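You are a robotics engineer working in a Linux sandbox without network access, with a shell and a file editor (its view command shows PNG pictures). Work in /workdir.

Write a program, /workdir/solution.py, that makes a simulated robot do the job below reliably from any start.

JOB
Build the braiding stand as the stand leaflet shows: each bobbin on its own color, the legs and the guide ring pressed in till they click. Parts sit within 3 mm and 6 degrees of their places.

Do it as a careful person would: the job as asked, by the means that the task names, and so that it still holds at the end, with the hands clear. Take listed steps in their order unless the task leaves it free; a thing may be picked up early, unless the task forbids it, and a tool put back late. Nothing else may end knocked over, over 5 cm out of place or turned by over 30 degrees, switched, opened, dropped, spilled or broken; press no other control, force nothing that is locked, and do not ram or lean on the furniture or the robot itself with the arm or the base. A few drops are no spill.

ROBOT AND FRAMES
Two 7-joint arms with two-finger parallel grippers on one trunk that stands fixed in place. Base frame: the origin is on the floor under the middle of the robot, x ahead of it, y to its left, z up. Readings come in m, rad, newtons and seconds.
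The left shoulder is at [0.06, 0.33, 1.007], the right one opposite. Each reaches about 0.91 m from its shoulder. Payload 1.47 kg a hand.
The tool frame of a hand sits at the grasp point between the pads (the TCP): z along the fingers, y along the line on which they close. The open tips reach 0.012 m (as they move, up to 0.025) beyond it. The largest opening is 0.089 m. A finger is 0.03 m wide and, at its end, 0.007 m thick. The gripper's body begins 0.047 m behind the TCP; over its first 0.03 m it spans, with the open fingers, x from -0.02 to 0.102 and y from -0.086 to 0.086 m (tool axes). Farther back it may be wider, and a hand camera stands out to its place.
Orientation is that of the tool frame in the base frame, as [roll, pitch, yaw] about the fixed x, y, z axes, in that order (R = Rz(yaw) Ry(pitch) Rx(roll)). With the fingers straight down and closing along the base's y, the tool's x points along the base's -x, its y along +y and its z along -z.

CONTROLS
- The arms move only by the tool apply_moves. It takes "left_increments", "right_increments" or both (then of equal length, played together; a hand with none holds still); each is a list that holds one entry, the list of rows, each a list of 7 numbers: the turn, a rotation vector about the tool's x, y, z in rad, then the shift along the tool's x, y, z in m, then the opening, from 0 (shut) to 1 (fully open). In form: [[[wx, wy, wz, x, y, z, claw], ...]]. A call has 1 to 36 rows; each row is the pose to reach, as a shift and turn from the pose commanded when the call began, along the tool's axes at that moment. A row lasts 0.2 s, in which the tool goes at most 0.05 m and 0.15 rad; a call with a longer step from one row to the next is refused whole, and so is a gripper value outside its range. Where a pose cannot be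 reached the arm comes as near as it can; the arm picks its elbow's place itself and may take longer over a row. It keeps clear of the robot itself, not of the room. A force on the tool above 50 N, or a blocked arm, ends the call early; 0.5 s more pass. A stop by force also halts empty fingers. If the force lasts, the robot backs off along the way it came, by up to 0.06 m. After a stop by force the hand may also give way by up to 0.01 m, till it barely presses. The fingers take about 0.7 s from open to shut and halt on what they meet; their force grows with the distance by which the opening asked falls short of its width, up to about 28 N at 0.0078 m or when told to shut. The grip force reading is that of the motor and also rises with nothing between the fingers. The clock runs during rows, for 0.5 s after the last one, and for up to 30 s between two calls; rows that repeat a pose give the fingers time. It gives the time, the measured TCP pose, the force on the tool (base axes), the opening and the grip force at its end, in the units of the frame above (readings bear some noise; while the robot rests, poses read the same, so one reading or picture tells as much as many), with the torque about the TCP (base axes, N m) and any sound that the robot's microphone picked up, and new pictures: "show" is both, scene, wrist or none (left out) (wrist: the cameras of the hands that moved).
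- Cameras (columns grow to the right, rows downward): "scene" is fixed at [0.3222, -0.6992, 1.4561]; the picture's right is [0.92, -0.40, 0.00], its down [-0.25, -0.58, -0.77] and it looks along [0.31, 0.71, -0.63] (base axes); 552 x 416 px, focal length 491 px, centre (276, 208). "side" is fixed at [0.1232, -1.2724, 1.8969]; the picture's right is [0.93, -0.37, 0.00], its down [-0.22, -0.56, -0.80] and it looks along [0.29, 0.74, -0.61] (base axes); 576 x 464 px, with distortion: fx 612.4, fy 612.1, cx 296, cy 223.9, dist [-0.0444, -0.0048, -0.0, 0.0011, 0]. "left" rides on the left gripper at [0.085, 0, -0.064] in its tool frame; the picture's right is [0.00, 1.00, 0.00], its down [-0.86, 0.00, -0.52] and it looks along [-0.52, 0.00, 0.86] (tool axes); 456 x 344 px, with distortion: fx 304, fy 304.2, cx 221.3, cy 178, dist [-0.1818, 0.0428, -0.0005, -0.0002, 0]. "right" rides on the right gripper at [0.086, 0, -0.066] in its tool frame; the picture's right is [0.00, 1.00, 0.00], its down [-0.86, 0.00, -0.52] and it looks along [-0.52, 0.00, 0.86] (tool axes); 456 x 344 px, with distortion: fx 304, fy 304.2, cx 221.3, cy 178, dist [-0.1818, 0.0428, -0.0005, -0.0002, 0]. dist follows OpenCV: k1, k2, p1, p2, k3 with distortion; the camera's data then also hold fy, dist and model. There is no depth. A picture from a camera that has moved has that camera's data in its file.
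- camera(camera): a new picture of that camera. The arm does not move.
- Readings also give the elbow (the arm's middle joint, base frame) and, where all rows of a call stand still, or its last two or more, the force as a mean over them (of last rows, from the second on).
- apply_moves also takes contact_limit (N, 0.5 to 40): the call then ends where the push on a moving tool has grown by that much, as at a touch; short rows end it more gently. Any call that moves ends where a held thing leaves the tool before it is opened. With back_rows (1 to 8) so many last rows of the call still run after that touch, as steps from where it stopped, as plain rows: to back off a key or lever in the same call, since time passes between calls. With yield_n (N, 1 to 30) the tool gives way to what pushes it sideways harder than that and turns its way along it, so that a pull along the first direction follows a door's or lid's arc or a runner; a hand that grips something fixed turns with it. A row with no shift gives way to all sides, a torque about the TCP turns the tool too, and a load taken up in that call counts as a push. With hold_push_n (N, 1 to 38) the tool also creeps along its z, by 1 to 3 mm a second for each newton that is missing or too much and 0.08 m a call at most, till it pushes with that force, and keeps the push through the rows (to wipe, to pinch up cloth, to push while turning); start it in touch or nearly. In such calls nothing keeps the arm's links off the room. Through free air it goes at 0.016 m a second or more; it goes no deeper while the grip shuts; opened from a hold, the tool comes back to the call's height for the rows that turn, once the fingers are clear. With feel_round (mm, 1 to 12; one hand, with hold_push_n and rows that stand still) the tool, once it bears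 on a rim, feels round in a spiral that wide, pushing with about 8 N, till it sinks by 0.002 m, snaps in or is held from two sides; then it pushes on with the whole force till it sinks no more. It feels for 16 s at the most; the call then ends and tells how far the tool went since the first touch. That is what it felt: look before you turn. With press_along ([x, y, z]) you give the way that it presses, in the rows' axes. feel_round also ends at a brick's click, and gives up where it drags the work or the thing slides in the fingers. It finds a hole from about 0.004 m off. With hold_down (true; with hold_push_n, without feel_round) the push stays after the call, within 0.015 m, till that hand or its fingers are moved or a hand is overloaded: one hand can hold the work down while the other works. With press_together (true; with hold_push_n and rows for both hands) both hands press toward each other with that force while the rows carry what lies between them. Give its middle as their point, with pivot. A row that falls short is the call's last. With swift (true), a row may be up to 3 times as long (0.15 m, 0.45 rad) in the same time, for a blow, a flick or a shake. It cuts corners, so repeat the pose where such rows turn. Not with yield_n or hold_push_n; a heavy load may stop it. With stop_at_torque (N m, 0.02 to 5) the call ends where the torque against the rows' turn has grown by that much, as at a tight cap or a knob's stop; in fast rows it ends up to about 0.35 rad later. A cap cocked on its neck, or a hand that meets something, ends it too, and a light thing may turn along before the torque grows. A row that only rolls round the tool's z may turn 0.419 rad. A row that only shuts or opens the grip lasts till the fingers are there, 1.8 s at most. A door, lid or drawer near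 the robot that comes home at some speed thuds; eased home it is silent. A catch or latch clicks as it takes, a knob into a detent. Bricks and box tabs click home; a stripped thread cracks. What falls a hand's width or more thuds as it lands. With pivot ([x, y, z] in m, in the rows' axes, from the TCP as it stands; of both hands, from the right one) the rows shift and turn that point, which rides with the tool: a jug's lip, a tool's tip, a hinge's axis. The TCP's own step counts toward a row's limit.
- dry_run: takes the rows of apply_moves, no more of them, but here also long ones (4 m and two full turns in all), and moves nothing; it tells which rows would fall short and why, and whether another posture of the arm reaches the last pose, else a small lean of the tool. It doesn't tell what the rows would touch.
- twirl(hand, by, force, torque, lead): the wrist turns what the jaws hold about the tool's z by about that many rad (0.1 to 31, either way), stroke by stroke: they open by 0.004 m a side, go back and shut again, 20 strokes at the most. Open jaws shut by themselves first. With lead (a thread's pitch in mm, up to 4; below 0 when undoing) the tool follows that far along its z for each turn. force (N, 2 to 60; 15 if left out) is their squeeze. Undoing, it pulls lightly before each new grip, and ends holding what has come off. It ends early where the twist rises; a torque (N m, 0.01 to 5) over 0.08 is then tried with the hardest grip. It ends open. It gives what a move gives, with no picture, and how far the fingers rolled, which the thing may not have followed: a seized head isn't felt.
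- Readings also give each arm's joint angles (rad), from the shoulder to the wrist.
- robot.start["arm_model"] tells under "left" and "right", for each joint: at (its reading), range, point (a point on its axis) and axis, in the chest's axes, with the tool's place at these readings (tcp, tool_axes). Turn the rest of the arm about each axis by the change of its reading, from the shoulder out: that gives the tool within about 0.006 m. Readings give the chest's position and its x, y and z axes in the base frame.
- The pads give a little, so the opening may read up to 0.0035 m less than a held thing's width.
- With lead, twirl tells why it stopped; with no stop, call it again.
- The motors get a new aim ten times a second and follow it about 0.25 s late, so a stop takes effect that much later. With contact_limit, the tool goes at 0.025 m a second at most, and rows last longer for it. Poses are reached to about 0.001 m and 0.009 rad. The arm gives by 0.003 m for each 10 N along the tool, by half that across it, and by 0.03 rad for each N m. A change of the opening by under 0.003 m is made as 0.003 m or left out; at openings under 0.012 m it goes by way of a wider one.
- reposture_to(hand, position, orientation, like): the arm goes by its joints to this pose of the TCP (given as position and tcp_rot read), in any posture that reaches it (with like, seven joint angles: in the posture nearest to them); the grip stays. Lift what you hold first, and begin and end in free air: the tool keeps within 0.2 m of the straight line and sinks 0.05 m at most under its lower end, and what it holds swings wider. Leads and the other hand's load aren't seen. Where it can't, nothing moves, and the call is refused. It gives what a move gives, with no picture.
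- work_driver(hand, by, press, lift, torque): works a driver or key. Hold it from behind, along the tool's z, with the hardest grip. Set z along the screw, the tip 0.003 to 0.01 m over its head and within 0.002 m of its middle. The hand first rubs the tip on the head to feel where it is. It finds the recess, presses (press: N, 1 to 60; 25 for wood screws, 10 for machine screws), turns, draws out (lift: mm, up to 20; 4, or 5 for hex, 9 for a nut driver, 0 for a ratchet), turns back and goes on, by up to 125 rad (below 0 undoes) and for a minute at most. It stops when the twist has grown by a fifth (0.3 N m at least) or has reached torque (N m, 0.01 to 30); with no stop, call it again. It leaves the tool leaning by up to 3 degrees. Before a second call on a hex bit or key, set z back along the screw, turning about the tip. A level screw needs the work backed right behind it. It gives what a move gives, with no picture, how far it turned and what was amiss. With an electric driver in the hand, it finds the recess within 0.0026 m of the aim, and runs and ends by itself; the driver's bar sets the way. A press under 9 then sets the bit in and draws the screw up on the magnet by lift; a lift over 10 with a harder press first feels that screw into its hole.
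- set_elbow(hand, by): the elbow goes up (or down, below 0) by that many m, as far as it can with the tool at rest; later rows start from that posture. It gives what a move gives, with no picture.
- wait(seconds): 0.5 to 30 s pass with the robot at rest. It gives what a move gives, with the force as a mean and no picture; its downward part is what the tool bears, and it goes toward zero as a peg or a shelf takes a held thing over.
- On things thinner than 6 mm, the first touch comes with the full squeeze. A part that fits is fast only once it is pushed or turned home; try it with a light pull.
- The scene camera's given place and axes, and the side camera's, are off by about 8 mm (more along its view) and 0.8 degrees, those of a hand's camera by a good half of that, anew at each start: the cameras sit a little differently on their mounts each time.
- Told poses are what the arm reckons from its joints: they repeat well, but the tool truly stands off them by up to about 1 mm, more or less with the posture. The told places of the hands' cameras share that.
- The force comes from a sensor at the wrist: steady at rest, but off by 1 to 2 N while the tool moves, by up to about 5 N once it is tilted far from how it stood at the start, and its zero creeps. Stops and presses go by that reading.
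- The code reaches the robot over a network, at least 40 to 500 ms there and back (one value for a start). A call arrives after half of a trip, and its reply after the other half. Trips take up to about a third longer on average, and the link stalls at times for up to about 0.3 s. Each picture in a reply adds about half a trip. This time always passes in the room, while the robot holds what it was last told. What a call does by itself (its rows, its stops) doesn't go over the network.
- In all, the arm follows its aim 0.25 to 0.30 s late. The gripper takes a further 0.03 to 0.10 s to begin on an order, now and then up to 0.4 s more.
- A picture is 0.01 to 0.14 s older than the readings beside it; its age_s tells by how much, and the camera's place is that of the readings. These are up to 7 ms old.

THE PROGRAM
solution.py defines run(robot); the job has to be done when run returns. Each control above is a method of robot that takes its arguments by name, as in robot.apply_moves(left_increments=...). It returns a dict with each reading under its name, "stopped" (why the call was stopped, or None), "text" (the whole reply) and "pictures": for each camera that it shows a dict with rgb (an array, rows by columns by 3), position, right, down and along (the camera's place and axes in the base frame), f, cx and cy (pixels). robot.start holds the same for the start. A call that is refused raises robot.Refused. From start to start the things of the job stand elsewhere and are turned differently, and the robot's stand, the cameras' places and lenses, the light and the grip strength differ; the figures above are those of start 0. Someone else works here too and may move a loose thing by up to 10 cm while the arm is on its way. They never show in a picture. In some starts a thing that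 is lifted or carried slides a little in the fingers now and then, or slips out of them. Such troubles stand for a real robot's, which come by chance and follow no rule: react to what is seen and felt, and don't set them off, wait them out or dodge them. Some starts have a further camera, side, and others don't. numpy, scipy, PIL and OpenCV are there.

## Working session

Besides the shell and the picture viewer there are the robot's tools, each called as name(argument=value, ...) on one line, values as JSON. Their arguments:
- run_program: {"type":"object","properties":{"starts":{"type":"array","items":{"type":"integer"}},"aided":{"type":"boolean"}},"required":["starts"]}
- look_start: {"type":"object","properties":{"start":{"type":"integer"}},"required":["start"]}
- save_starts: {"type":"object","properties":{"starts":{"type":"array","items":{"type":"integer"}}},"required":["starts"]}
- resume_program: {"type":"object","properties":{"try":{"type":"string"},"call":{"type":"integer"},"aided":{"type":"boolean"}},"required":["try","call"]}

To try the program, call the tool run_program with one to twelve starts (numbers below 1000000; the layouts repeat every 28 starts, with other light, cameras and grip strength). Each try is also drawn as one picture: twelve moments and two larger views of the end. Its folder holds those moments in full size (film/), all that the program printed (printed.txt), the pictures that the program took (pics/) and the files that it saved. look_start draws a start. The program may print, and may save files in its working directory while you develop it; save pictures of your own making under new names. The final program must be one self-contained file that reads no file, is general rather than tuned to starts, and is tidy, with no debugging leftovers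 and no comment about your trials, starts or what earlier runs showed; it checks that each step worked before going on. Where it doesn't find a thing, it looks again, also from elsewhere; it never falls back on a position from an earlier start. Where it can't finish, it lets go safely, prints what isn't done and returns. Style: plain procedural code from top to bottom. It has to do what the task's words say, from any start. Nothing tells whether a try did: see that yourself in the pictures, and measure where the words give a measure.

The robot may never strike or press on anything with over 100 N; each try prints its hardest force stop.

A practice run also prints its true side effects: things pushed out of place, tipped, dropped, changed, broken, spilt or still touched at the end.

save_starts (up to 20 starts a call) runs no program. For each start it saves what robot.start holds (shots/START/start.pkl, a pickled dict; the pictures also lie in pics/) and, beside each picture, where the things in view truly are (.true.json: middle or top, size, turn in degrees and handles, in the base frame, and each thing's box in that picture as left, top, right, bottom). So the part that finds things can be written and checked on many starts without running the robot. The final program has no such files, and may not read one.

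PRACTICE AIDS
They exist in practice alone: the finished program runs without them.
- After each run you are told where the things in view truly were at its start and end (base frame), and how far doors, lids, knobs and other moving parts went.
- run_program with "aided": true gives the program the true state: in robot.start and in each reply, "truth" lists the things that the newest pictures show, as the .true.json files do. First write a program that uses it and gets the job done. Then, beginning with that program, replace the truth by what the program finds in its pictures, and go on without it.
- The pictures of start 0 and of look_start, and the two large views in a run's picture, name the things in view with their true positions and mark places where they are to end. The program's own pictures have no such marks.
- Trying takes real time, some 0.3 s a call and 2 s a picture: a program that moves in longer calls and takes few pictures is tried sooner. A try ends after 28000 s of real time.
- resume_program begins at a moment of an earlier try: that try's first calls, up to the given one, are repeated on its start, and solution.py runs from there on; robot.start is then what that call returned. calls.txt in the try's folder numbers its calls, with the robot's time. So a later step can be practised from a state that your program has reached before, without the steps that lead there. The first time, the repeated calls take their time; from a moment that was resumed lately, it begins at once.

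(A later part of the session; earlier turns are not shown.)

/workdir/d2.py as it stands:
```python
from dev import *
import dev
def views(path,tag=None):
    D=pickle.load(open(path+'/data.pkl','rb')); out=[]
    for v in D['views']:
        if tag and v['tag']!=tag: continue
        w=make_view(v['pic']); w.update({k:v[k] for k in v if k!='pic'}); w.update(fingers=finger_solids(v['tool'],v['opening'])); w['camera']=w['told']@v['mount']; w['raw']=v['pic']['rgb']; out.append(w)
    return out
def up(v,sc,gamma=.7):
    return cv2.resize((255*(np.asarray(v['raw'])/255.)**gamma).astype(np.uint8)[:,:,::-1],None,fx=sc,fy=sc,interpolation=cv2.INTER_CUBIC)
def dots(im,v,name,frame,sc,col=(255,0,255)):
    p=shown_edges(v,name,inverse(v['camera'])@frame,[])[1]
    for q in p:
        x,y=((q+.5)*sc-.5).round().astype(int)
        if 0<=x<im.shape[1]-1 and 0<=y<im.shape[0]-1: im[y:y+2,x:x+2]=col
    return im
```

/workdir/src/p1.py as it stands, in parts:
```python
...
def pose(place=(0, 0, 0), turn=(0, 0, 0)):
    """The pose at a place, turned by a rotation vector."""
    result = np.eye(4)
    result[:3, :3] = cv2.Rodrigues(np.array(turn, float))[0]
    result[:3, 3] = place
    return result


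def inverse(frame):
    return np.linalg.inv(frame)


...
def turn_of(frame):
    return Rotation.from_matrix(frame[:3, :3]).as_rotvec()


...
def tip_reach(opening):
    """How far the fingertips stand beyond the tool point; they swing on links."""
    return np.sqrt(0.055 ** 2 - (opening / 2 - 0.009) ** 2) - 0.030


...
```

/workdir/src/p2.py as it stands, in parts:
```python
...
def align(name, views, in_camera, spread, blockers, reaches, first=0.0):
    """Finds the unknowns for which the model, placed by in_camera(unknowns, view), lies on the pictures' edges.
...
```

```bash
cd /workdir; ls runs | tail -7; for s in 15 22; do echo == $s; grep -n "take_stock\|STOCK\|SETBACK" runs/017_start$s/log.txt | cut -c1-330 | head -32; done
```

```text
016_start3
017_start1
017_start10
017_start15
017_start22
017_start4
017_start6
== 15
3:  67.4   judge take_stock leg 2 0.74 [-0.1 -0.4 -0.1]
4:  67.4   judge take_stock leg 3 0.73 [-0.5 -0.5 -0.4]
5:  67.4   judge take_stock leg 4 0.63 [ 0.8 -1.3 -1.1]
6:  67.4   judge take_stock top 0.83 [ 0.1  0.4 -0.4]
7:  67.4 STOCK 74s [0.6883 0.0628 0.7727] [0.6888 0.0658 0.771 ] {'leg 2': ([0.619, 0.235, 0.823], 0.1), 'leg 3': ([0.678, 0.235, 0.823], 0.1), 'leg 4': ([0.74, 0.235, 0.822], 0.1), 'top': ([0.709, -0.159, 0.77], 0.2), 'large weight': ([0.487, -0.056, 0.753], 0.1), 'ring': ([0.558, -0.139, 0.758], 0.2), 'yellow bobbin': ([0.706,
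52: 186.0 SETBACK the fingers touched something on their way to it
56: 250.7   judge take_stock leg 2 0.73 [ 0.1  0.2 -0.4]
57: 250.7   judge take_stock leg 3 0.74 [ 0.2 -0.1 -0.4]
58: 250.7   judge take_stock leg 4 0.67 [-0.4  0.5 -0.3]
59: 250.7   judge take_stock top 0.86 [-0.3 -0.1 -0. ]
60: 250.7 STOCK 49s [0.6882 0.0626 0.7731] [0.6889 0.0657 0.7706] {'leg 2': ([0.619, 0.235, 0.822], 0.2), 'leg 3': ([0.678, 0.235, 0.822], 0.0), 'leg 4': ([0.739, 0.235, 0.821], 0.2), 'top': ([0.709, -0.159, 0.77], 0.2), 'ring': ([0.558, -0.139, 0.758], 0.2), 'yellow bobbin': ([0.707, 0.381, 0.765], 0.1), 'red bobbin': ([0.565, 
140: 431.4 SETBACK it was not found
143: 532.7   judge take_stock leg 2 0.73 [-0.3  0.2  0.4]
144: 532.7   judge take_stock leg 3 0.74 [-0.2 -0.1  0.4]
145: 532.7   judge take_stock leg 4 0.66 [-0.1 -0.2  0. ]
146: 532.7   judge take_stock top 0.82 [0.2 0.  0.1]
147: 532.7 STOCK 42s [0.6883 0.0625 0.7723] [0.6888 0.0657 0.7706] {'leg 2': ([0.619, 0.236, 0.822], 0.3), 'leg 3': ([0.678, 0.235, 0.822], 0.1), 'leg 4': ([0.739, 0.235, 0.821], 0.3), 'top': ([0.709, -0.159, 0.77], 0.4), 'ring': ([0.558, -0.139, 0.758], 0.3)}
148: 532.7 SETBACK it was not found
151: 667.1   judge take_stock leg 2 0.75 [ 0.1 -0.1 -0.1]
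152: 667.1   judge take_stock leg 3 0.74 [ 0.1 -0.1 -0.2]
153: 667.1   judge take_stock leg 4 0.66 [ 0.1 -0.2 -0.1]
154: 667.1   judge take_stock top 0.84 [ 0.1 -0.3 -0.3]
155: 667.1 STOCK 41s [0.6885 0.063  0.772 ] [0.6888 0.0658 0.7706] {'leg 2': ([0.619, 0.233, 0.824], 0.5), 'leg 3': ([0.678, 0.232, 0.823], 0.1), 'leg 4': ([0.739, 0.232, 0.822], 0.3), 'top': ([0.708, -0.162, 0.771], 0.2), 'ring': ([0.557, -0.142, 0.759], 0.2)}
156: 667.1 SETBACK it was not found
== 22
3:  79.3   judge take_stock leg 2 0.76 [-0.1 -0.  -0.4]
4:  79.3   judge take_stock leg 3 0.75 [-0.1 -0.1 -0.6]
5:  79.3   judge take_stock leg 4 0.70 [-0.1 -0.  -0.8]
6:  79.3   judge take_stock top 0.86 [-0.2 -0.1 -0.4]
7:  79.3 STOCK 46s [0.641  0.0645 0.772 ] [0.6401 0.064  0.7693] {'leg 2': ([0.57, 0.234, 0.821], 0.2), 'leg 3': ([0.63, 0.234, 0.821], 0.1), 'leg 4': ([0.69, 0.234, 0.82], 0.1), 'top': ([0.66, -0.161, 0.769], 0.1), 'large weight': ([0.485, -0.064, 0.752], 0.1), 'ring': ([0.454, -0.151, 0.756], 0.1), 'small weight': ([0.607, -0.
145: 458.6 SETBACK it was not found
148: 581.2   judge take_stock leg 2 0.76 [0.2 0.1 0.3]
149: 581.2   judge take_stock leg 3 0.77 [-0.   0.1  0.3]
150: 581.2   judge take_stock leg 4 0.70 [ 0.1 -0.1  0.3]
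151: 581.2   judge take_stock top 0.86 [-0.2 -0.  -0.1]
152: 581.2 STOCK 44s [0.6411 0.0646 0.7716] [0.6403 0.0641 0.7702] {'leg 2': ([0.57, 0.234, 0.822], 0.3), 'leg 3': ([0.63, 0.234, 0.822], 0.2), 'leg 4': ([0.69, 0.234, 0.822], 0.1), 'top': ([0.66, -0.161, 0.769], 0.0), 'ring': ([0.454, -0.151, 0.757], 0.1)}
153: 581.2 SETBACK it was not found
156: 743.5   judge take_stock leg 2 0.78 [ 0.2  0.  -0.2]
157: 743.5   judge take_stock leg 3 0.77 [ 0.4 -0.1 -0. ]
158: 743.5   judge take_stock leg 4 0.72 [ 0.  -0.1 -0. ]
159: 743.5   judge take_stock top 0.87 [0.1 0.1 0.3]
160: 743.5 STOCK 39s [0.6411 0.0645 0.7719] [0.64   0.0639 0.7692] {'leg 2': ([0.571, 0.235, 0.824], 0.3), 'leg 3': ([0.631, 0.234, 0.824], 0.2), 'leg 4': ([0.691, 0.234, 0.823], 0.0), 'top': ([0.661, -0.161, 0.771], 0.1), 'ring': ([0.455, -0.151, 0.759], 0.1)}
161: 743.5 SETBACK it was not found
```

```bash
cd /workdir; ls -ld --time-style=full-iso runs/017*/log.txt runs/017*/film.png solution.py | cut -c30-; F='take_stock\|align\|search\|bear_down'; echo == 1; grep -v "$F" runs/017_start1/log.txt | grep -B8 -A3 "SETBACK the right" | cut -c1-200; echo; awk '/CHOOSE top/{p=1} /CHOOSE ring/{p=0} p' runs/017_start1/log.txt | grep -v "take_stock\|STOCK" | cut -c1-150 | head -100
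```

```text
696 1970-01-01 00:00:00.000000000 +0000 runs/017_start1/film.png
089 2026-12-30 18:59:12.953427780 +0000 runs/017_start1/log.txt
736 1970-01-01 00:00:00.000000000 +0000 runs/017_start10/film.png
553 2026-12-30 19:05:09.037342066 +0000 runs/017_start10/log.txt
101 1970-01-01 00:00:00.000000000 +0000 runs/017_start15/film.png
392 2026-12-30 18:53:50.547871839 +0000 runs/017_start15/log.txt
022 1970-01-01 00:00:00.000000000 +0000 runs/017_start22/film.png
162 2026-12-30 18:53:50.389762374 +0000 runs/017_start22/log.txt
796 1970-01-01 00:00:00.000000000 +0000 runs/017_start4/film.png
978 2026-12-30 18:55:06.710876151 +0000 runs/017_start4/log.txt
871 1970-01-01 00:00:00.000000000 +0000 runs/017_start6/film.png
713 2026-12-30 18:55:20.302656884 +0000 runs/017_start6/log.txt
324 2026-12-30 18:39:21.769676941 +0000 solution.py
== 1
 293.4   plan right 0.52 pick tilt 10 turn -0.9 place tilt 10 turn 0.3 grasp [ 0.   0.  23.7] 0.7s
 293.4 CHOOSE blue bobbin right seat 1.5s
 300.5   plan right 0.51 pick tilt 10 turn -0.9 place tilt 10 turn 0.3 grasp [-0.  -0.  23.7] 0.8s
 308.4     move r [0.4426 0.2184 0.9444] lag [-2.3 -7.  97.9] F [ 0.2 -0.2  0.4] op 0.0435   [0.731, 0.677, 0.424, 1.23, -0.435, 1.208, 1.114]
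 309.3     move r [0.4425 0.2186 0.9448] lag [-2.4 -6.8 98.3] F [ 0.2 -0.2  0.3] op 0.0435   [0.731, 0.677, 0.424, 1.23, -0.435, 1.208, 1.112]
 310.2     move r [0.4425 0.2186 0.9448] lag [-2.4 -6.8 98.3] F [-0.1  0.   0.4] op 0.0435   [0.731, 0.677, 0.424, 1.23, -0.435, 1.208, 1.112]
 311.1     move r [0.4425 0.2186 0.9448] lag [-2.4 -6.8 98.3] F [-0.2 -0.1  0.2] op 0.0435   [0.731, 0.677, 0.424, 1.23, -0.435, 1.208, 1.112]
 312.0     move r [0.4425 0.2186 0.9448] lag [-2.4 -6.8 98.3] F [ 0.2 -0.2  0.3] op 0.0435   [0.731, 0.677, 0.424, 1.23, -0.435, 1.208, 1.112]
 312.0 SETBACK the right arm fell short of a pose
 376.5 STOCK 12s [0.6413 0.0142 0.7706] [0.6393 0.0145 0.7698] {'leg 1': ([0.511, 0.184, 0.822], 0.1), 'leg 2': ([0.571, 0.185, 0.821], 0.4), 'leg 3': ([0.631, 0.184, 0.821], 0.1), 'leg 4': ([0.691, 0
 376.5   plan left 0.57 pick tilt 3 turn -1.2 place tilt 10 turn -0.2 grasp [-0.  -0.  20.2] 0.7s
 376.5   plan right 0.75 pick tilt 13 turn -0.6 place tilt 10 turn 0.2 grasp [ 7.  -0.  20.2] 0.7s

 643.6 CHOOSE top right seat 0.1s
 648.5   plan right 0.53 pick tilt 0 turn -0.4 place tilt 0 turn 0.9 grasp [ 0.  43.3 10. ] 0.1s
 654.8   judge look_again top 0.87 [-0.3  0.  -0.9]
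 654.8   look True [ 0.6583 -0.2104  0.7693] 0.1 truth round stand top err [-1.7 -0.4 -0.7] tilt 0 0.4s
 654.8   plan right 0.53 pick tilt 0 turn -0.4 place tilt 0 turn 0.9 grasp [-0.  43.3 10. ] 0.1s
 661.0     feel_to r [ 0.6617 -0.1671  0.7796] lag [-0.4  0.2  0.4] F [0.2 0.1 0.3] op 0.0675   
 662.6     set_fingers r [ 0.6623 -0.1668  0.7798] lag [0.3 0.4 0.5] F [ 0.1 -0.2  1.6] op 0.0531   
 669.4   align fit base [-0.8 -0.5 -0.3  0.   0.  -1.3] [0.88]
 669.4   in hand 0.69 [-0.8 -1.3  2.6  5.3 -6.7] alt 0.69 [-1.5 -1.   3.4  4.1 -8.5]  truth round stand top err [-0.9 -0.2 -0.5] tilt 0
 673.4     feel_to r [0.5964 0.0183 0.9156] lag [ 0.2 -0.2 14.7] F [ 0.2 -0.7  0.5] op 0.0528  touch 
 675.9     feel_to r [0.5952 0.0192 0.9157] lag [-0.5  0.1 14.8] F [ 1.  -0.6  0.5] op 0.0528  touch 
 678.2     feel_to r [0.5964 0.0173 0.916 ] lag [ 0.1 -0.2 15.1] F [ 0.7 -0.5  0.5] op 0.0528  touch 
 680.7     feel_to r [0.5976 0.0198 0.9151] lag [ 0.6  0.2 14.2] F [ 0.2 -0.3  0.1] op 0.0528  touch 
 683.1     feel_to r [0.5947 0.0177 0.9158] lag [-0.1 -0.6 14.9] F [ 1.  -0.5  0.7] op 0.0528  touch 
 685.5     feel_to r [0.5975 0.0176 0.916 ] lag [-0.1 -0.  15.1] F [ 0.6 -0.4  0.2] op 0.0528  touch 
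 687.9     feel_to r [0.5958 0.021  0.9156] lag [ 0.   0.7 14.7] F [ 0.7 -0.4  0.8] op 0.0528  touch 
 690.4     feel_to r [0.5955 0.0164 0.916 ] lag [ 0.2 -0.4 15.1] F [ 0.8 -0.2  0.6] op 0.0528  touch 
 692.8     feel_to r [0.5984 0.0189 0.9161] lag [ 0.2 -0.4 15.2] F [ 0.4 -0.7  0.7] op 0.0528  touch 
 695.4     feel_to r [0.5937 0.0196 0.9157] lag [-0.5  0.2 14.8] F [ 0.6 -0.6  0.7] op 0.0528  touch 
 698.0     feel_to r [0.5977 0.0168 0.9159] lag [ 0.5  0.4 15. ] F [ 0.3 -0.5  0.5] op 0.0528  touch 
 700.5     feel_to r [0.5974 0.0211 0.9153] lag [ 0.4  0.2 14.4] F [ 0.2 -0.8  0.5] op 0.0528  touch 
 703.0     feel_to r [0.594  0.0176 0.9161] lag [ 0.   0.4 15.2] F [ 0.6 -0.4  1. ] op 0.0528  touch 
 705.4     feel_to r [0.5982 0.0172 0.9159] lag [-0.7 -0.8 15. ] F [ 0.4 -0.4  0.3] op 0.0528  touch 
 705.4   lowered False [ 2.  -1.4 11.2]
 706.5   align fit base [ 1.   0.3  0.2  0.   0.  -1.3] [0.89]
 706.5   in hand 0.69 [-0.7 -0.1  0.4  0.  -8.8] alt 0.69 [-0.8 -0.   0.5 -0.2 -9.5]  truth round stand top err [-0.8 -0.8 -0.7] tilt 0
 710.5     feel_to r [0.5967 0.0192 0.9148] lag [ 0.7  0.3 15.9] F [ 0.  -0.6  0.6] op 0.0528  touch 
 712.8     feel_to r [0.595  0.0195 0.9158] lag [-0.5  0.1 16.9] F [ 0.2 -0.4 -0.2] op 0.0528  touch 
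 715.3     feel_to r [0.5964 0.0174 0.9159] lag [ 0.3 -0.4 17. ] F [ 0.7 -0.2  0.1] op 0.0528  touch 
 717.9     feel_to r [0.5968 0.0202 0.9146] lag [-0.   0.3 15.7] F [ 0.5 -0.5  0.5] op 0.0528  touch 
 720.2     feel_to r [0.5946 0.0189 0.9159] lag [ 0.   0.3 17. ] F [ 1.2  0.3 -1.2] op 0.0528  touch 
 722.7     feel_to r [0.5975 0.0178 0.916 ] lag [ 0.  -0.2 17.1] F [ 0.6 -0.3  0.1] op 0.0528  touch 
 725.2     feel_to r [0.5958 0.0211 0.9155] lag [ 0.2  0.4 16.6] F [ 0.9 -0.8  0.4] op 0.0528  touch 
 727.6     feel_to r [0.595  0.0167 0.9159] lag [-0.1 -0.4 17. ] F [ 0.4 -0.3  0.4] op 0.0528  touch 
 730.3     feel_to r [0.5982 0.0201 0.9151] lag [ 0.2  0.5 16.2] F [ 0.   0.  -0.2] op 0.0528  touch 
 732.7     feel_to r [0.594  0.0193 0.9155] lag [ 0.  -0.5 16.6] F [ 0.7 -0.6  0.2] op 0.0528  touch 
 735.3     feel_to r [0.597  0.0175 0.9159] lag [-0.1  0.7 17. ] F [ 0.5 -0.1  0.5] op 0.0528  touch 
 737.8     feel_to r [0.5972 0.0212 0.9151] lag [ 0.4 -0.1 16.2] F [ 0.6 -0.2  0.3] op 0.0528  touch 
 740.2     feel_to r [0.5934 0.0176 0.916 ] lag [-0.4  0.  17.1] F [ 0.7 -0.5  0.6] op 0.0528  touch 
 742.8     feel_to r [0.5987 0.0185 0.9158] lag [ 0.   0.2 16.9] F [0.9 0.  0.8] op 0.0528  touch 
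 742.8   lowered False [ 2.6 -0.7 12.9]
 743.7   align fit base [ 0.   0.1  0.1  0.   0.  -0.3] [0.9]
 743.7   in hand 0.68 [-0.6 -0.1  0.1 -2.4 -8.4] alt 0.68 [-0.7 -0.   0.1 -2.2 -9.3] TAKEN truth round stand top err [-0.5 -1.2 -0.6] tilt 1
 747.6     feel_to r [0.5963 0.0188 0.9154] lag [ 0.2 -0.1 16.7] F [ 0.4 -0.6  0.4] op 0.0528  touch 
 750.0     feel_to r [0.5957 0.0199 0.9154] lag [ 0.2  0.5 16.7] F [ 0.8 -0.5 -1.1] op 0.0528  touch 
 752.4     feel_to r [0.5964 0.0179 0.9158] lag [ 0.2  0.  17.1] F [ 0.7 -0.4  0.1] op 0.0528  touch 
 754.9     feel_to r [0.5966 0.0202 0.9147] lag [-0.3  0.3 16. ] F [ 0.8 -0.8 -0.2] op 0.0528  touch 
 757.2     feel_to r [0.595  0.0183 0.916 ] lag [ 0.4 -0.4 17.3] F [ 0.8 -0.4  0.1] op 0.0528  touch 
 759.6     feel_to r [0.597  0.0181 0.9159] lag [-0.5  0.1 17.2] F [ 0.5 -0.5  0.1] op 0.0528  touch 
 762.2     feel_to r [0.596  0.0199 0.9145] lag [ 0.4 -0.8 15.8] F [ 0.7 -1.   0. ] op 0.0528  touch 
 764.6     feel_to r [0.5959 0.0182 0.9155] lag [ 0.8  1.  16.8] F [ 0.7 -0.4  0.2] op 0.0528  touch 
 767.3     feel_to r [0.5972 0.0193 0.9149] lag [-0.9 -0.3 16.2] F [-0.5  0.  -0.3] op 0.0528  touch 
 769.6     feel_to r [0.5944 0.0202 0.9155] lag [ 0.4  0.4 16.8] F [ 0.5 -0.5  0.4] op 0.0528  touch 
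 772.1     feel_to r [0.5967 0.0159 0.9158] lag [-0.4 -0.9 17.1] F [ 0.7 -0.5  0.8] op 0.0528  touch 
 774.6     feel_to r [0.5968 0.0219 0.9155] lag [-0.   0.6 16.8] F [ 0.5 -0.5  0.4] op 0.0528  touch 
 777.0     feel_to r [0.5938 0.0174 0.916 ] lag [-0.  -0.2 17.3] F [ 0.6 -0.4  0.2] op 0.0528  touch 
 779.5     feel_to r [0.5988 0.0177 0.9156] lag [ 0.1 -0.6 16.9] F [ 0.6 -0.7  0.6] op 0.0528  touch 
 779.5   lowered False [ 2.7 -1.1 12.7]
 780.5 SETBACK it did not go into its seat
 790.7     feel_to r [ 0.6628 -0.1671  0.7813] lag [0.3 0.5 5.4] F [ 0.6 -0.3 -1.2] op 0.0525  touch 
 819.9   align fit base [ 0.1  0.3 -0.3  0.   0.   1.7] [0.9  0.82 0.81]
 854.1   align fit base [ 0.4 -0.6  0.5  0.   0.  -0. ] [0.83 0.59 0.78]
 854.1   plan left none
 854.1   plan right 0.53 pick tilt 0 turn -0.3 place tilt 0 turn 0.9 grasp [ 0.  43.3 10. ] 0.1s
 854.1 CHOOSE top right seat 0.1s
 866.9   plan right 0.53 pick tilt 0 turn -0.3 place tilt 0 turn 0.9 grasp [-0.  43.3 10. ] 0.1s
 874.1   judge look_again top 0.89 [-0.3 -0.1  0.3]
 874.1   look True [ 0.6585 -0.2096  0.7698] 0.1 truth round stand top err [-1.5 -0.6 -0.2] tilt 0 0.4s
 874.1   plan right 0.53 pick tilt 0 turn -0.3 place tilt 0 turn 0.9 grasp [ 0.  43.3 10. ] 0.1s
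 880.3     feel_to r [ 0.658  -0.1659  0.7793] lag [-0.5  0.4 -0.4] F [ 0.7 -0.4  0. ] op 0.0675   
 882.1     set_fingers r [ 0.6581 -0.166   0.7805] lag [-0.2  0.2  0.9] F [ 0.6 -0.6  0.5] op 0.0531   
 888.8   align fit base [-0.1 -0.1  0.2  0.   0.  -1. ] [0.92]
 888.8   in hand 0.80 [-0.7 -0.  -0.2 -4.4  0.7] alt 0.80 [-0.7 -0.  -0.3 -4.4  0.7]  truth round stand top err [-0.2 -0.7 -0.7] tilt 0
 893.9     feel_to r [0.5967 0.019  0.9027] lag [0.7 0.3 4.2] F [ 0.3 -1.   0.6] op 0.0531  touch 
 893.9   lowered True [0.7 0.4 0.3]
 896.1   judge in_seat top 0.80 [ 0.5  0.2 -0. ]
 896.1   plan left none
 896.1   plan right 2.10 pick tilt 10 turn 1.1 place tilt 10 turn -0.0 grasp [-8.1  0.  23.9] 0.4s
```

```bash
cd /workdir; cat > t12.py <<'E'
from d2 import *
ims=[]
for r in ('017_start1','017_start10','017_start4','017_start6'):
  for v in views('runs/'+r):
    if v['tag']=='look_in_hand' and v['held'][0]=='top':
        name,grasp=v['held']; tool=v['tool']; pinch=pose((0,0,tip_reach(.054)-.008))
        slid=lambda c:pinch@pose(c[:3],c[3:6])@inverse(pinch)@grasp
        out=[]
        for sp in (.004,.03):
            ch,(s,)=align(name,[v],lambda c,view:inverse(view['camera'])@tool@slid(c),(.0015,.001,.0007,.01,.015,sp),[],(8,5,3,2,2))
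            fr=tool@slid(ch); yaw=np.degrees(np.arctan2(fr[1,0],fr[0,0]))
            out.append('%.2f %s yaw %.1f'%(s,(ch*1000).round(1),yaw))
        t=[t for t in v['truth'] if 'top' in t['name']][0]
        print(r,round(v['time']),' | '.join(out),'truth',t['turn'] if 'turn' in t else t.keys(),'stand yaw %.2f'%np.degrees(turn_of(v['stand'])[2]))
        if len(ims)<4 and round(v['time']) in (669,889): ims.append(dots(up(v,2),v,name,fr,2))
cv2.imwrite('v/a.png',np.hstack(ims))
E
python t12.py; awk '/CHOOSE top/{p=1} /CHOOSE ring/{p=0} p' runs/017_start10/log.txt | grep "in hand\|lowered\|look\|set_f\|plan r" | cut -c1-170
```

```text
017_start1 669 0.68 [-1.2 -1.2  2.8  9.1 -8.6 -3.6] yaw -90.0 | 0.84 [ -2.3  -1.2   2.9   6.2  -4.4 -29.7] yaw -88.5 truth dict_keys(['name', 'centre', 'size', 'yaw', 'tilt', 'foot_top_z']) stand yaw -0.01
017_start1 706 0.69 [-0.3  1.3 -1.9 -6.1 -4.  -4.2] yaw -89.9 | 0.83 [ -1.2   1.3  -2.   -6.4  -1.3 -27.9] yaw -88.6 truth dict_keys(['name', 'centre', 'size', 'yaw', 'tilt', 'foot_top_z']) stand yaw -0.09
017_start1 744 0.69 [-0.2  0.1 -0.2 -2.7 -1.4 -4.3] yaw -89.6 | 0.83 [ -1.2   0.   -0.2  -3.7   1.8 -28.4] yaw -88.3 truth dict_keys(['name', 'centre', 'size', 'yaw', 'tilt', 'foot_top_z']) stand yaw -0.16
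017_start1 889 0.81 [-0.7 -0.  -0.1 -6.1  0.6  7.9] yaw 89.5 | 0.83 [-0.4 -0.  -0.1 -4.7 -2.6 17.4] yaw 89.0 truth dict_keys(['name', 'centre', 'size', 'yaw', 'tilt', 'foot_top_z']) stand yaw -0.08
017_start10 859 0.74 [-0.1  0.4 -0.9  3.8 -1.8  6.1] yaw 89.1 | 0.80 [ 0.6  0.4 -0.9  5.6 -5.6 23.9] yaw 88.1 truth dict_keys(['name', 'centre', 'size', 'yaw', 'tilt', 'foot_top_z']) stand yaw -0.35
017_start10 893 0.78 [ 0.2  0.1 -0.7 -2.8 -2.9  7.3] yaw 88.7 | 0.82 [ 0.6  0.2 -0.7 -1.2 -6.4 19.9] yaw 87.9 truth dict_keys(['name', 'centre', 'size', 'yaw', 'tilt', 'foot_top_z']) stand yaw -0.53
017_start10 928 0.77 [ 0.7  0.2 -0.2 -2.6 -2.   7. ] yaw 89.2 | 0.82 [ 1.3  0.2 -0.2 -0.8 -4.9 22. ] yaw 88.3 truth dict_keys(['name', 'centre', 'size', 'yaw', 'tilt', 'foot_top_z']) stand yaw -0.58
017_start10 1079 0.78 [ 0.2  0.5 -0.2 -1.3  0.8  7.3] yaw 88.9 | 0.79 [ 0.5  0.5 -0.2 -0.1 -1.4 16.7] yaw 88.4 truth dict_keys(['name', 'centre', 'size', 'yaw', 'tilt', 'foot_top_z']) stand yaw -0.33
017_start4 671 0.78 [-1.   1.4 -0.4  1.2 -1.2 -0.6] yaw 0.0 | 0.79 [-0.9  1.4 -0.4  0.7 -2.6 -4.8] yaw 0.2 truth dict_keys(['name', 'centre', 'size', 'yaw', 'tilt', 'foot_top_z']) stand yaw 0.04
017_start6 597 0.75 [ 0.7  0.6  2.7 -3.6 -2.1 -5.9] yaw 0.2 | 0.78 [  1.2   0.7   2.7  -4.5  -2.4 -17.8] yaw 0.8 truth dict_keys(['name', 'centre', 'size', 'yaw', 'tilt', 'foot_top_z']) stand yaw -0.07
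 837.8   plan right 0.59 pick tilt 0 turn -0.1 place tilt 0 turn 1.2 grasp [ 0.  43.3 10. ] 0.1s
 844.4   judge look_again top 0.85 [-1.1 -0.4 -1.6]
 844.4   look True [ 0.709  -0.2615  0.7684] 0.0 truth round stand top err [-1.  -1.5 -1.6] tilt 0 0.4s
 844.4   plan right 0.59 pick tilt 0 turn -0.1 place tilt 0 turn 1.2 grasp [-0.  43.3 10. ] 0.1s
 852.1     set_fingers r [ 0.7049 -0.2185  0.7787] lag [-0.3 -0.   0.3] F [ 0.6 -0.1 -0. ] op 0.0528   
 858.7   in hand 0.74 [-0.2  0.4 -0.8  2.6 -0.8] alt 0.74 [ 0.   0.3 -1.   2.6 -0. ]  truth round stand top err [ 1.1 -0.1 -0.4] tilt 0
 892.4   lowered False [ 2.2 -0.6 11.2]
 893.4   in hand 0.74 [-0.5  0.6 -1.3 -0.7 -2. ] alt 0.75 [-0.2  0.4 -1.7  0.  -1.5]  truth round stand top err [ 1.8 -0.2 -1.6] tilt 0
 927.6   lowered False [ 2.9 -0.3 11.8]
 928.5   in hand 0.72 [-0.3  0.7 -1.4 -2.8 -2.1] alt 0.72 [-0.3  0.7 -1.4 -2.8 -2.4] TAKEN truth round stand top err [ 2.  -0.2 -1.3] tilt 1
 962.7   lowered False [ 2.8 -0.6 12.1]
1040.3   plan right 0.59 pick tilt 0 turn -0.1 place tilt 0 turn 1.2 grasp [-0.  43.3 10. ] 0.1s
1056.0   plan right 0.60 pick tilt 0 turn -0.1 place tilt 0 turn 1.2 grasp [ 0.  43.3 10. ] 0.1s
1062.8   judge look_again top 0.87 [-1.4  0.2 -0.4]
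1062.8   look True [ 0.7074 -0.2602  0.7693] 0.2 truth round stand top err [-1.6 -0.2 -0.7] tilt 0 0.5s
1062.8   plan right 0.59 pick tilt 0 turn -0.1 place tilt 0 turn 1.2 grasp [ 0.  43.3 10. ] 0.1s
1070.7     set_fingers r [ 0.7046 -0.2168  0.7794] lag [-0.1  0.2  0.1] F [ 0.5 -0.2 -0.5] op 0.0528   
1078.6   in hand 0.78 [ 0.2  0.4 -0.3 -1.   1.1] alt 0.78 [ 0.3  0.4 -0.4 -0.8  1.6]  truth round stand top err [ 0.9  0.2 -0.7] tilt 0
1083.6   lowered True [ 0.4 -0.  -0.8]
1086.4   plan right 2.15 pick tilt 10 turn 1.1 place tilt 10 turn -0.0 grasp [-8.1  0.  23.9] 0.6s
```

View /workdir/v/a.png

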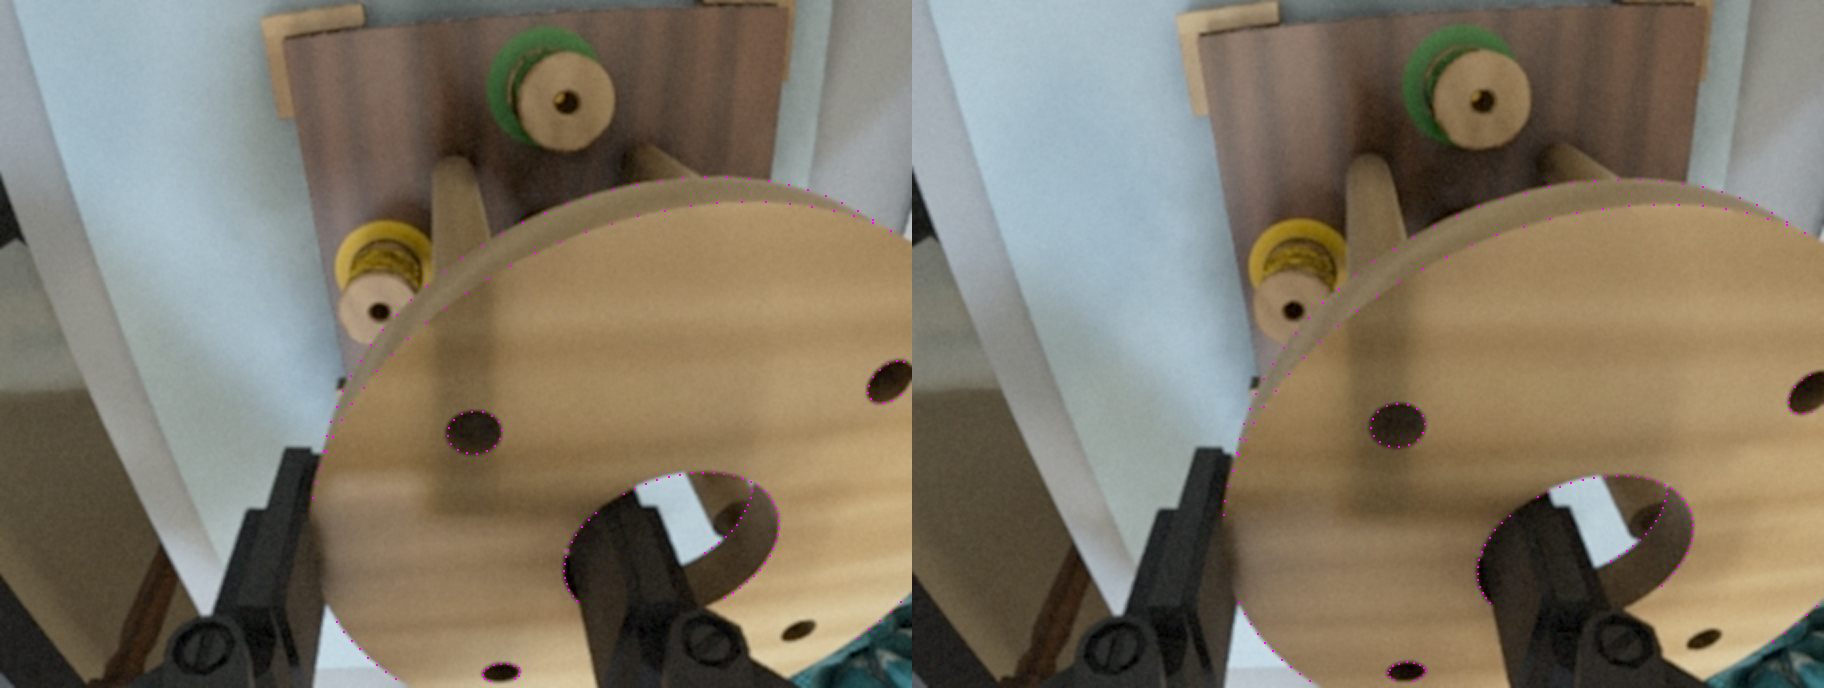

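```bash
cd /workdir; F='take_stock\|align\|bear_down'; grep -v "$F" runs/017_start10/log.txt | awk '/CHOOSE red/{p=1} /CHOOSE green/{p=0} p' | cut -c1-250 | grep -v "feel_to\|none"; echo;  grep -v "$F" runs/017_start10/log.txt | grep -B9 -A1 "SETBACK the picture" | cut -c1-200; echo == 15; grep -v "$F" runs/017_start15/log.txt | grep -B9 "SETBACK the fing" | cut -c1-200
```

```text
 171.9 CHOOSE red bobbin left seat 0.8s
 171.9   plan left 0.87 pick tilt 20 turn -1.1 place tilt 20 turn -0.0 grasp [ 0.  -0.  20.2] 0.6s
 182.5   judge look_again red bobbin 0.01 [-0.   0.5 -0.1]
 182.5   search 0.11 (array([-17.1,  -7.1,   6.8]), 27.4)
 182.5 SETBACK it is no longer where it was seen
 220.9     move l [0.3832 0.2956 1.0888] lag [  3.2 -14.4  -1.2] F [-0.7  0.   0.5] op 0.0448  stopped in row 2 (left hand): the arm was blocked (forearm on something outside); the commanded pose is now the measured one [-2.316, 0.799, 2.644, 2.304, 
 220.9 SETBACK stopped in row 2 (left hand): the arm was blocked (forearm on something outside); the commanded pose is now the measured one
 289.2 STOCK 16s [ 0.6901 -0.0361  0.7716] [ 0.6905 -0.0358  0.7707] {'leg 1': ([0.56, 0.134, 0.822], 0.1), 'leg 2': ([0.62, 0.134, 0.821], 0.3), 'leg 3': ([0.68, 0.133, 0.82], 0.2), 'leg 4': ([0.74, 0.134, 0.821], 0.3), 'top': ([0.71, -0.261, 0.77],
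 289.2   plan left 0.97 pick tilt 20 turn -1.1 place tilt 20 turn -0.0 grasp [-0.  -0.  21.7] 0.5s
 289.2   plan right 1.65 pick tilt 20 turn 0.1 place tilt 20 turn 0.0 grasp [-7.   0.  20.2] 0.3s
 289.2 CHOOSE red bobbin left seat 0.8s
 312.7   plan left 0.97 pick tilt 20 turn -1.1 place tilt 20 turn -0.0 grasp [ 0.   0.  21.7] 0.5s
 319.9   judge look_again red bobbin 0.81 [-0.   1.1 -0.5]
 319.9   search 0.80 (array([0.1, 1. , 0.5]), 0.2)
 319.9   search 0.70 (array([-0.1, -0.4,  0.3]), 0.1)
 319.9   look True [0.5816 0.2339 0.7653] 0.1 truth wound bobbin err [-0.4 -0.1 -0.7] tilt 0 1.5s
 319.9   plan left 0.90 pick tilt 20 turn -1.2 place tilt 20 turn -0.0 grasp [ 0.  -0.  20.2] 0.5s
 329.4     set_fingers l [0.5795 0.2405 0.7843] lag [-0.6 -0.1  0.1] F [-1.  -0.4 -0.1] op 0.0296   
 335.9   in hand 0.59 [-1.6  0.5 -0.2  2.2  0.8] alt 0.59 [-1.1  0.5 -0.7  1.8  0.1]  truth wound bobbin err [-1.  -0.4 -1.2] tilt 0
 348.8   lowered True [-0.3 -0.3 -1.7]
 351.0   judge in_seat red bobbin 0.64 [ 0.  -0.9 -1.3]
 351.0   plan left 3.94 pick tilt 51 turn 0.3 place tilt 40 turn -2.0 grasp [-7.  -0.  23.7] 0.4s

 513.0     feel_to r [ 0.6886 -0.101   0.8249] lag [ 0.2  0.3 20.3] F [3.1 0.7 0.3] op 0.0296  touch 
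 521.4     feel_to r [ 0.686  -0.1023  0.8279] lag [-0.1  0.2 23.3] F [2.9 0.3 0.1] op 0.0296  touch 
 524.0     feel_to r [ 0.6897 -0.1031  0.8234] lag [ 0.7  0.1 18.8] F [1.7 0.1 1.5] op 0.0296  touch 
 532.8     feel_to r [ 0.6879 -0.1005  0.8251] lag [ 0.8  0.  20.5] F [ 3.1  0.6 -0.1] op 0.0296  touch 
 535.1     feel_to r [ 0.6869 -0.1037  0.8277] lag [ 0.2  0.3 23.1] F [3.2 0.2 0.2] op 0.0296  touch 
 536.0     move r [ 0.6866 -0.1014  0.8309] lag [-3.   0.2 -1.2] F [ 0.4 -0.1 -0.4] op 0.0296   [-0.096, 0.803, 0.618, 1.466, -0.599, 0.888, 0.513]
 539.1     feel_to r [ 0.6923 -0.1018  0.8191] lag [ 2.7 -0.2 14.5] F [3.6 0.7 0.2] op 0.0296  touch 
 544.1   lowered True [5.8 0.6 8.6]
 546.6   judge in_seat blue bobbin -0.06 [ 0.2  0.8 -0. ]
 546.6 SETBACK the picture does not show it in its seat
 613.3 STOCK 11s [ 0.6896 -0.0368  0.7718] [ 0.6896 -0.0362  0.7701] {'leg 1': ([0.559, 0.133, 0.823], 0.2), 'leg 2': ([0.619, 0.133, 0.822], 0.4), 'leg 3': ([0.68, 0.132, 0.821], 0.2), 'leg 4': ([0.7
== 15
 172.4   plan right 1.58 pick tilt 30 turn -0.1 place tilt 30 turn -0.2 grasp [ 0.   0.  23.7] 0.2s
 172.4 CHOOSE red bobbin left seat 0.9s
 172.4   plan left 0.68 pick tilt 20 turn 1.3 place tilt 20 turn 0.0 grasp [ 0.   0.  20.2] 0.8s
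 180.0   judge look_again red bobbin 0.80 [-0.1 -0.4 -0.9]
 180.0   search 0.80 (array([-0.2, -0.4, -0.9]), 0.1)
 180.0   search 0.71 (array([0.1, 0.2, 0.8]), 0.1)
 180.0   look True [0.5652 0.3367 0.7676] 0.1 truth wound bobbin err [-0.8 -2.3  1.6] tilt 0 1.4s
 180.0   plan left 0.67 pick tilt 20 turn 1.3 place tilt 20 turn 0.0 grasp [ 0.  -0.  20.2] 0.7s
 186.0     feel_to l [0.5612 0.3178 0.8236] lag [ -2.2 -12.2  37.1] F [ 0.1 -0.5  2.1] op 0.0447  touch 
 186.0 SETBACK the fingers touched something on their way to it
```

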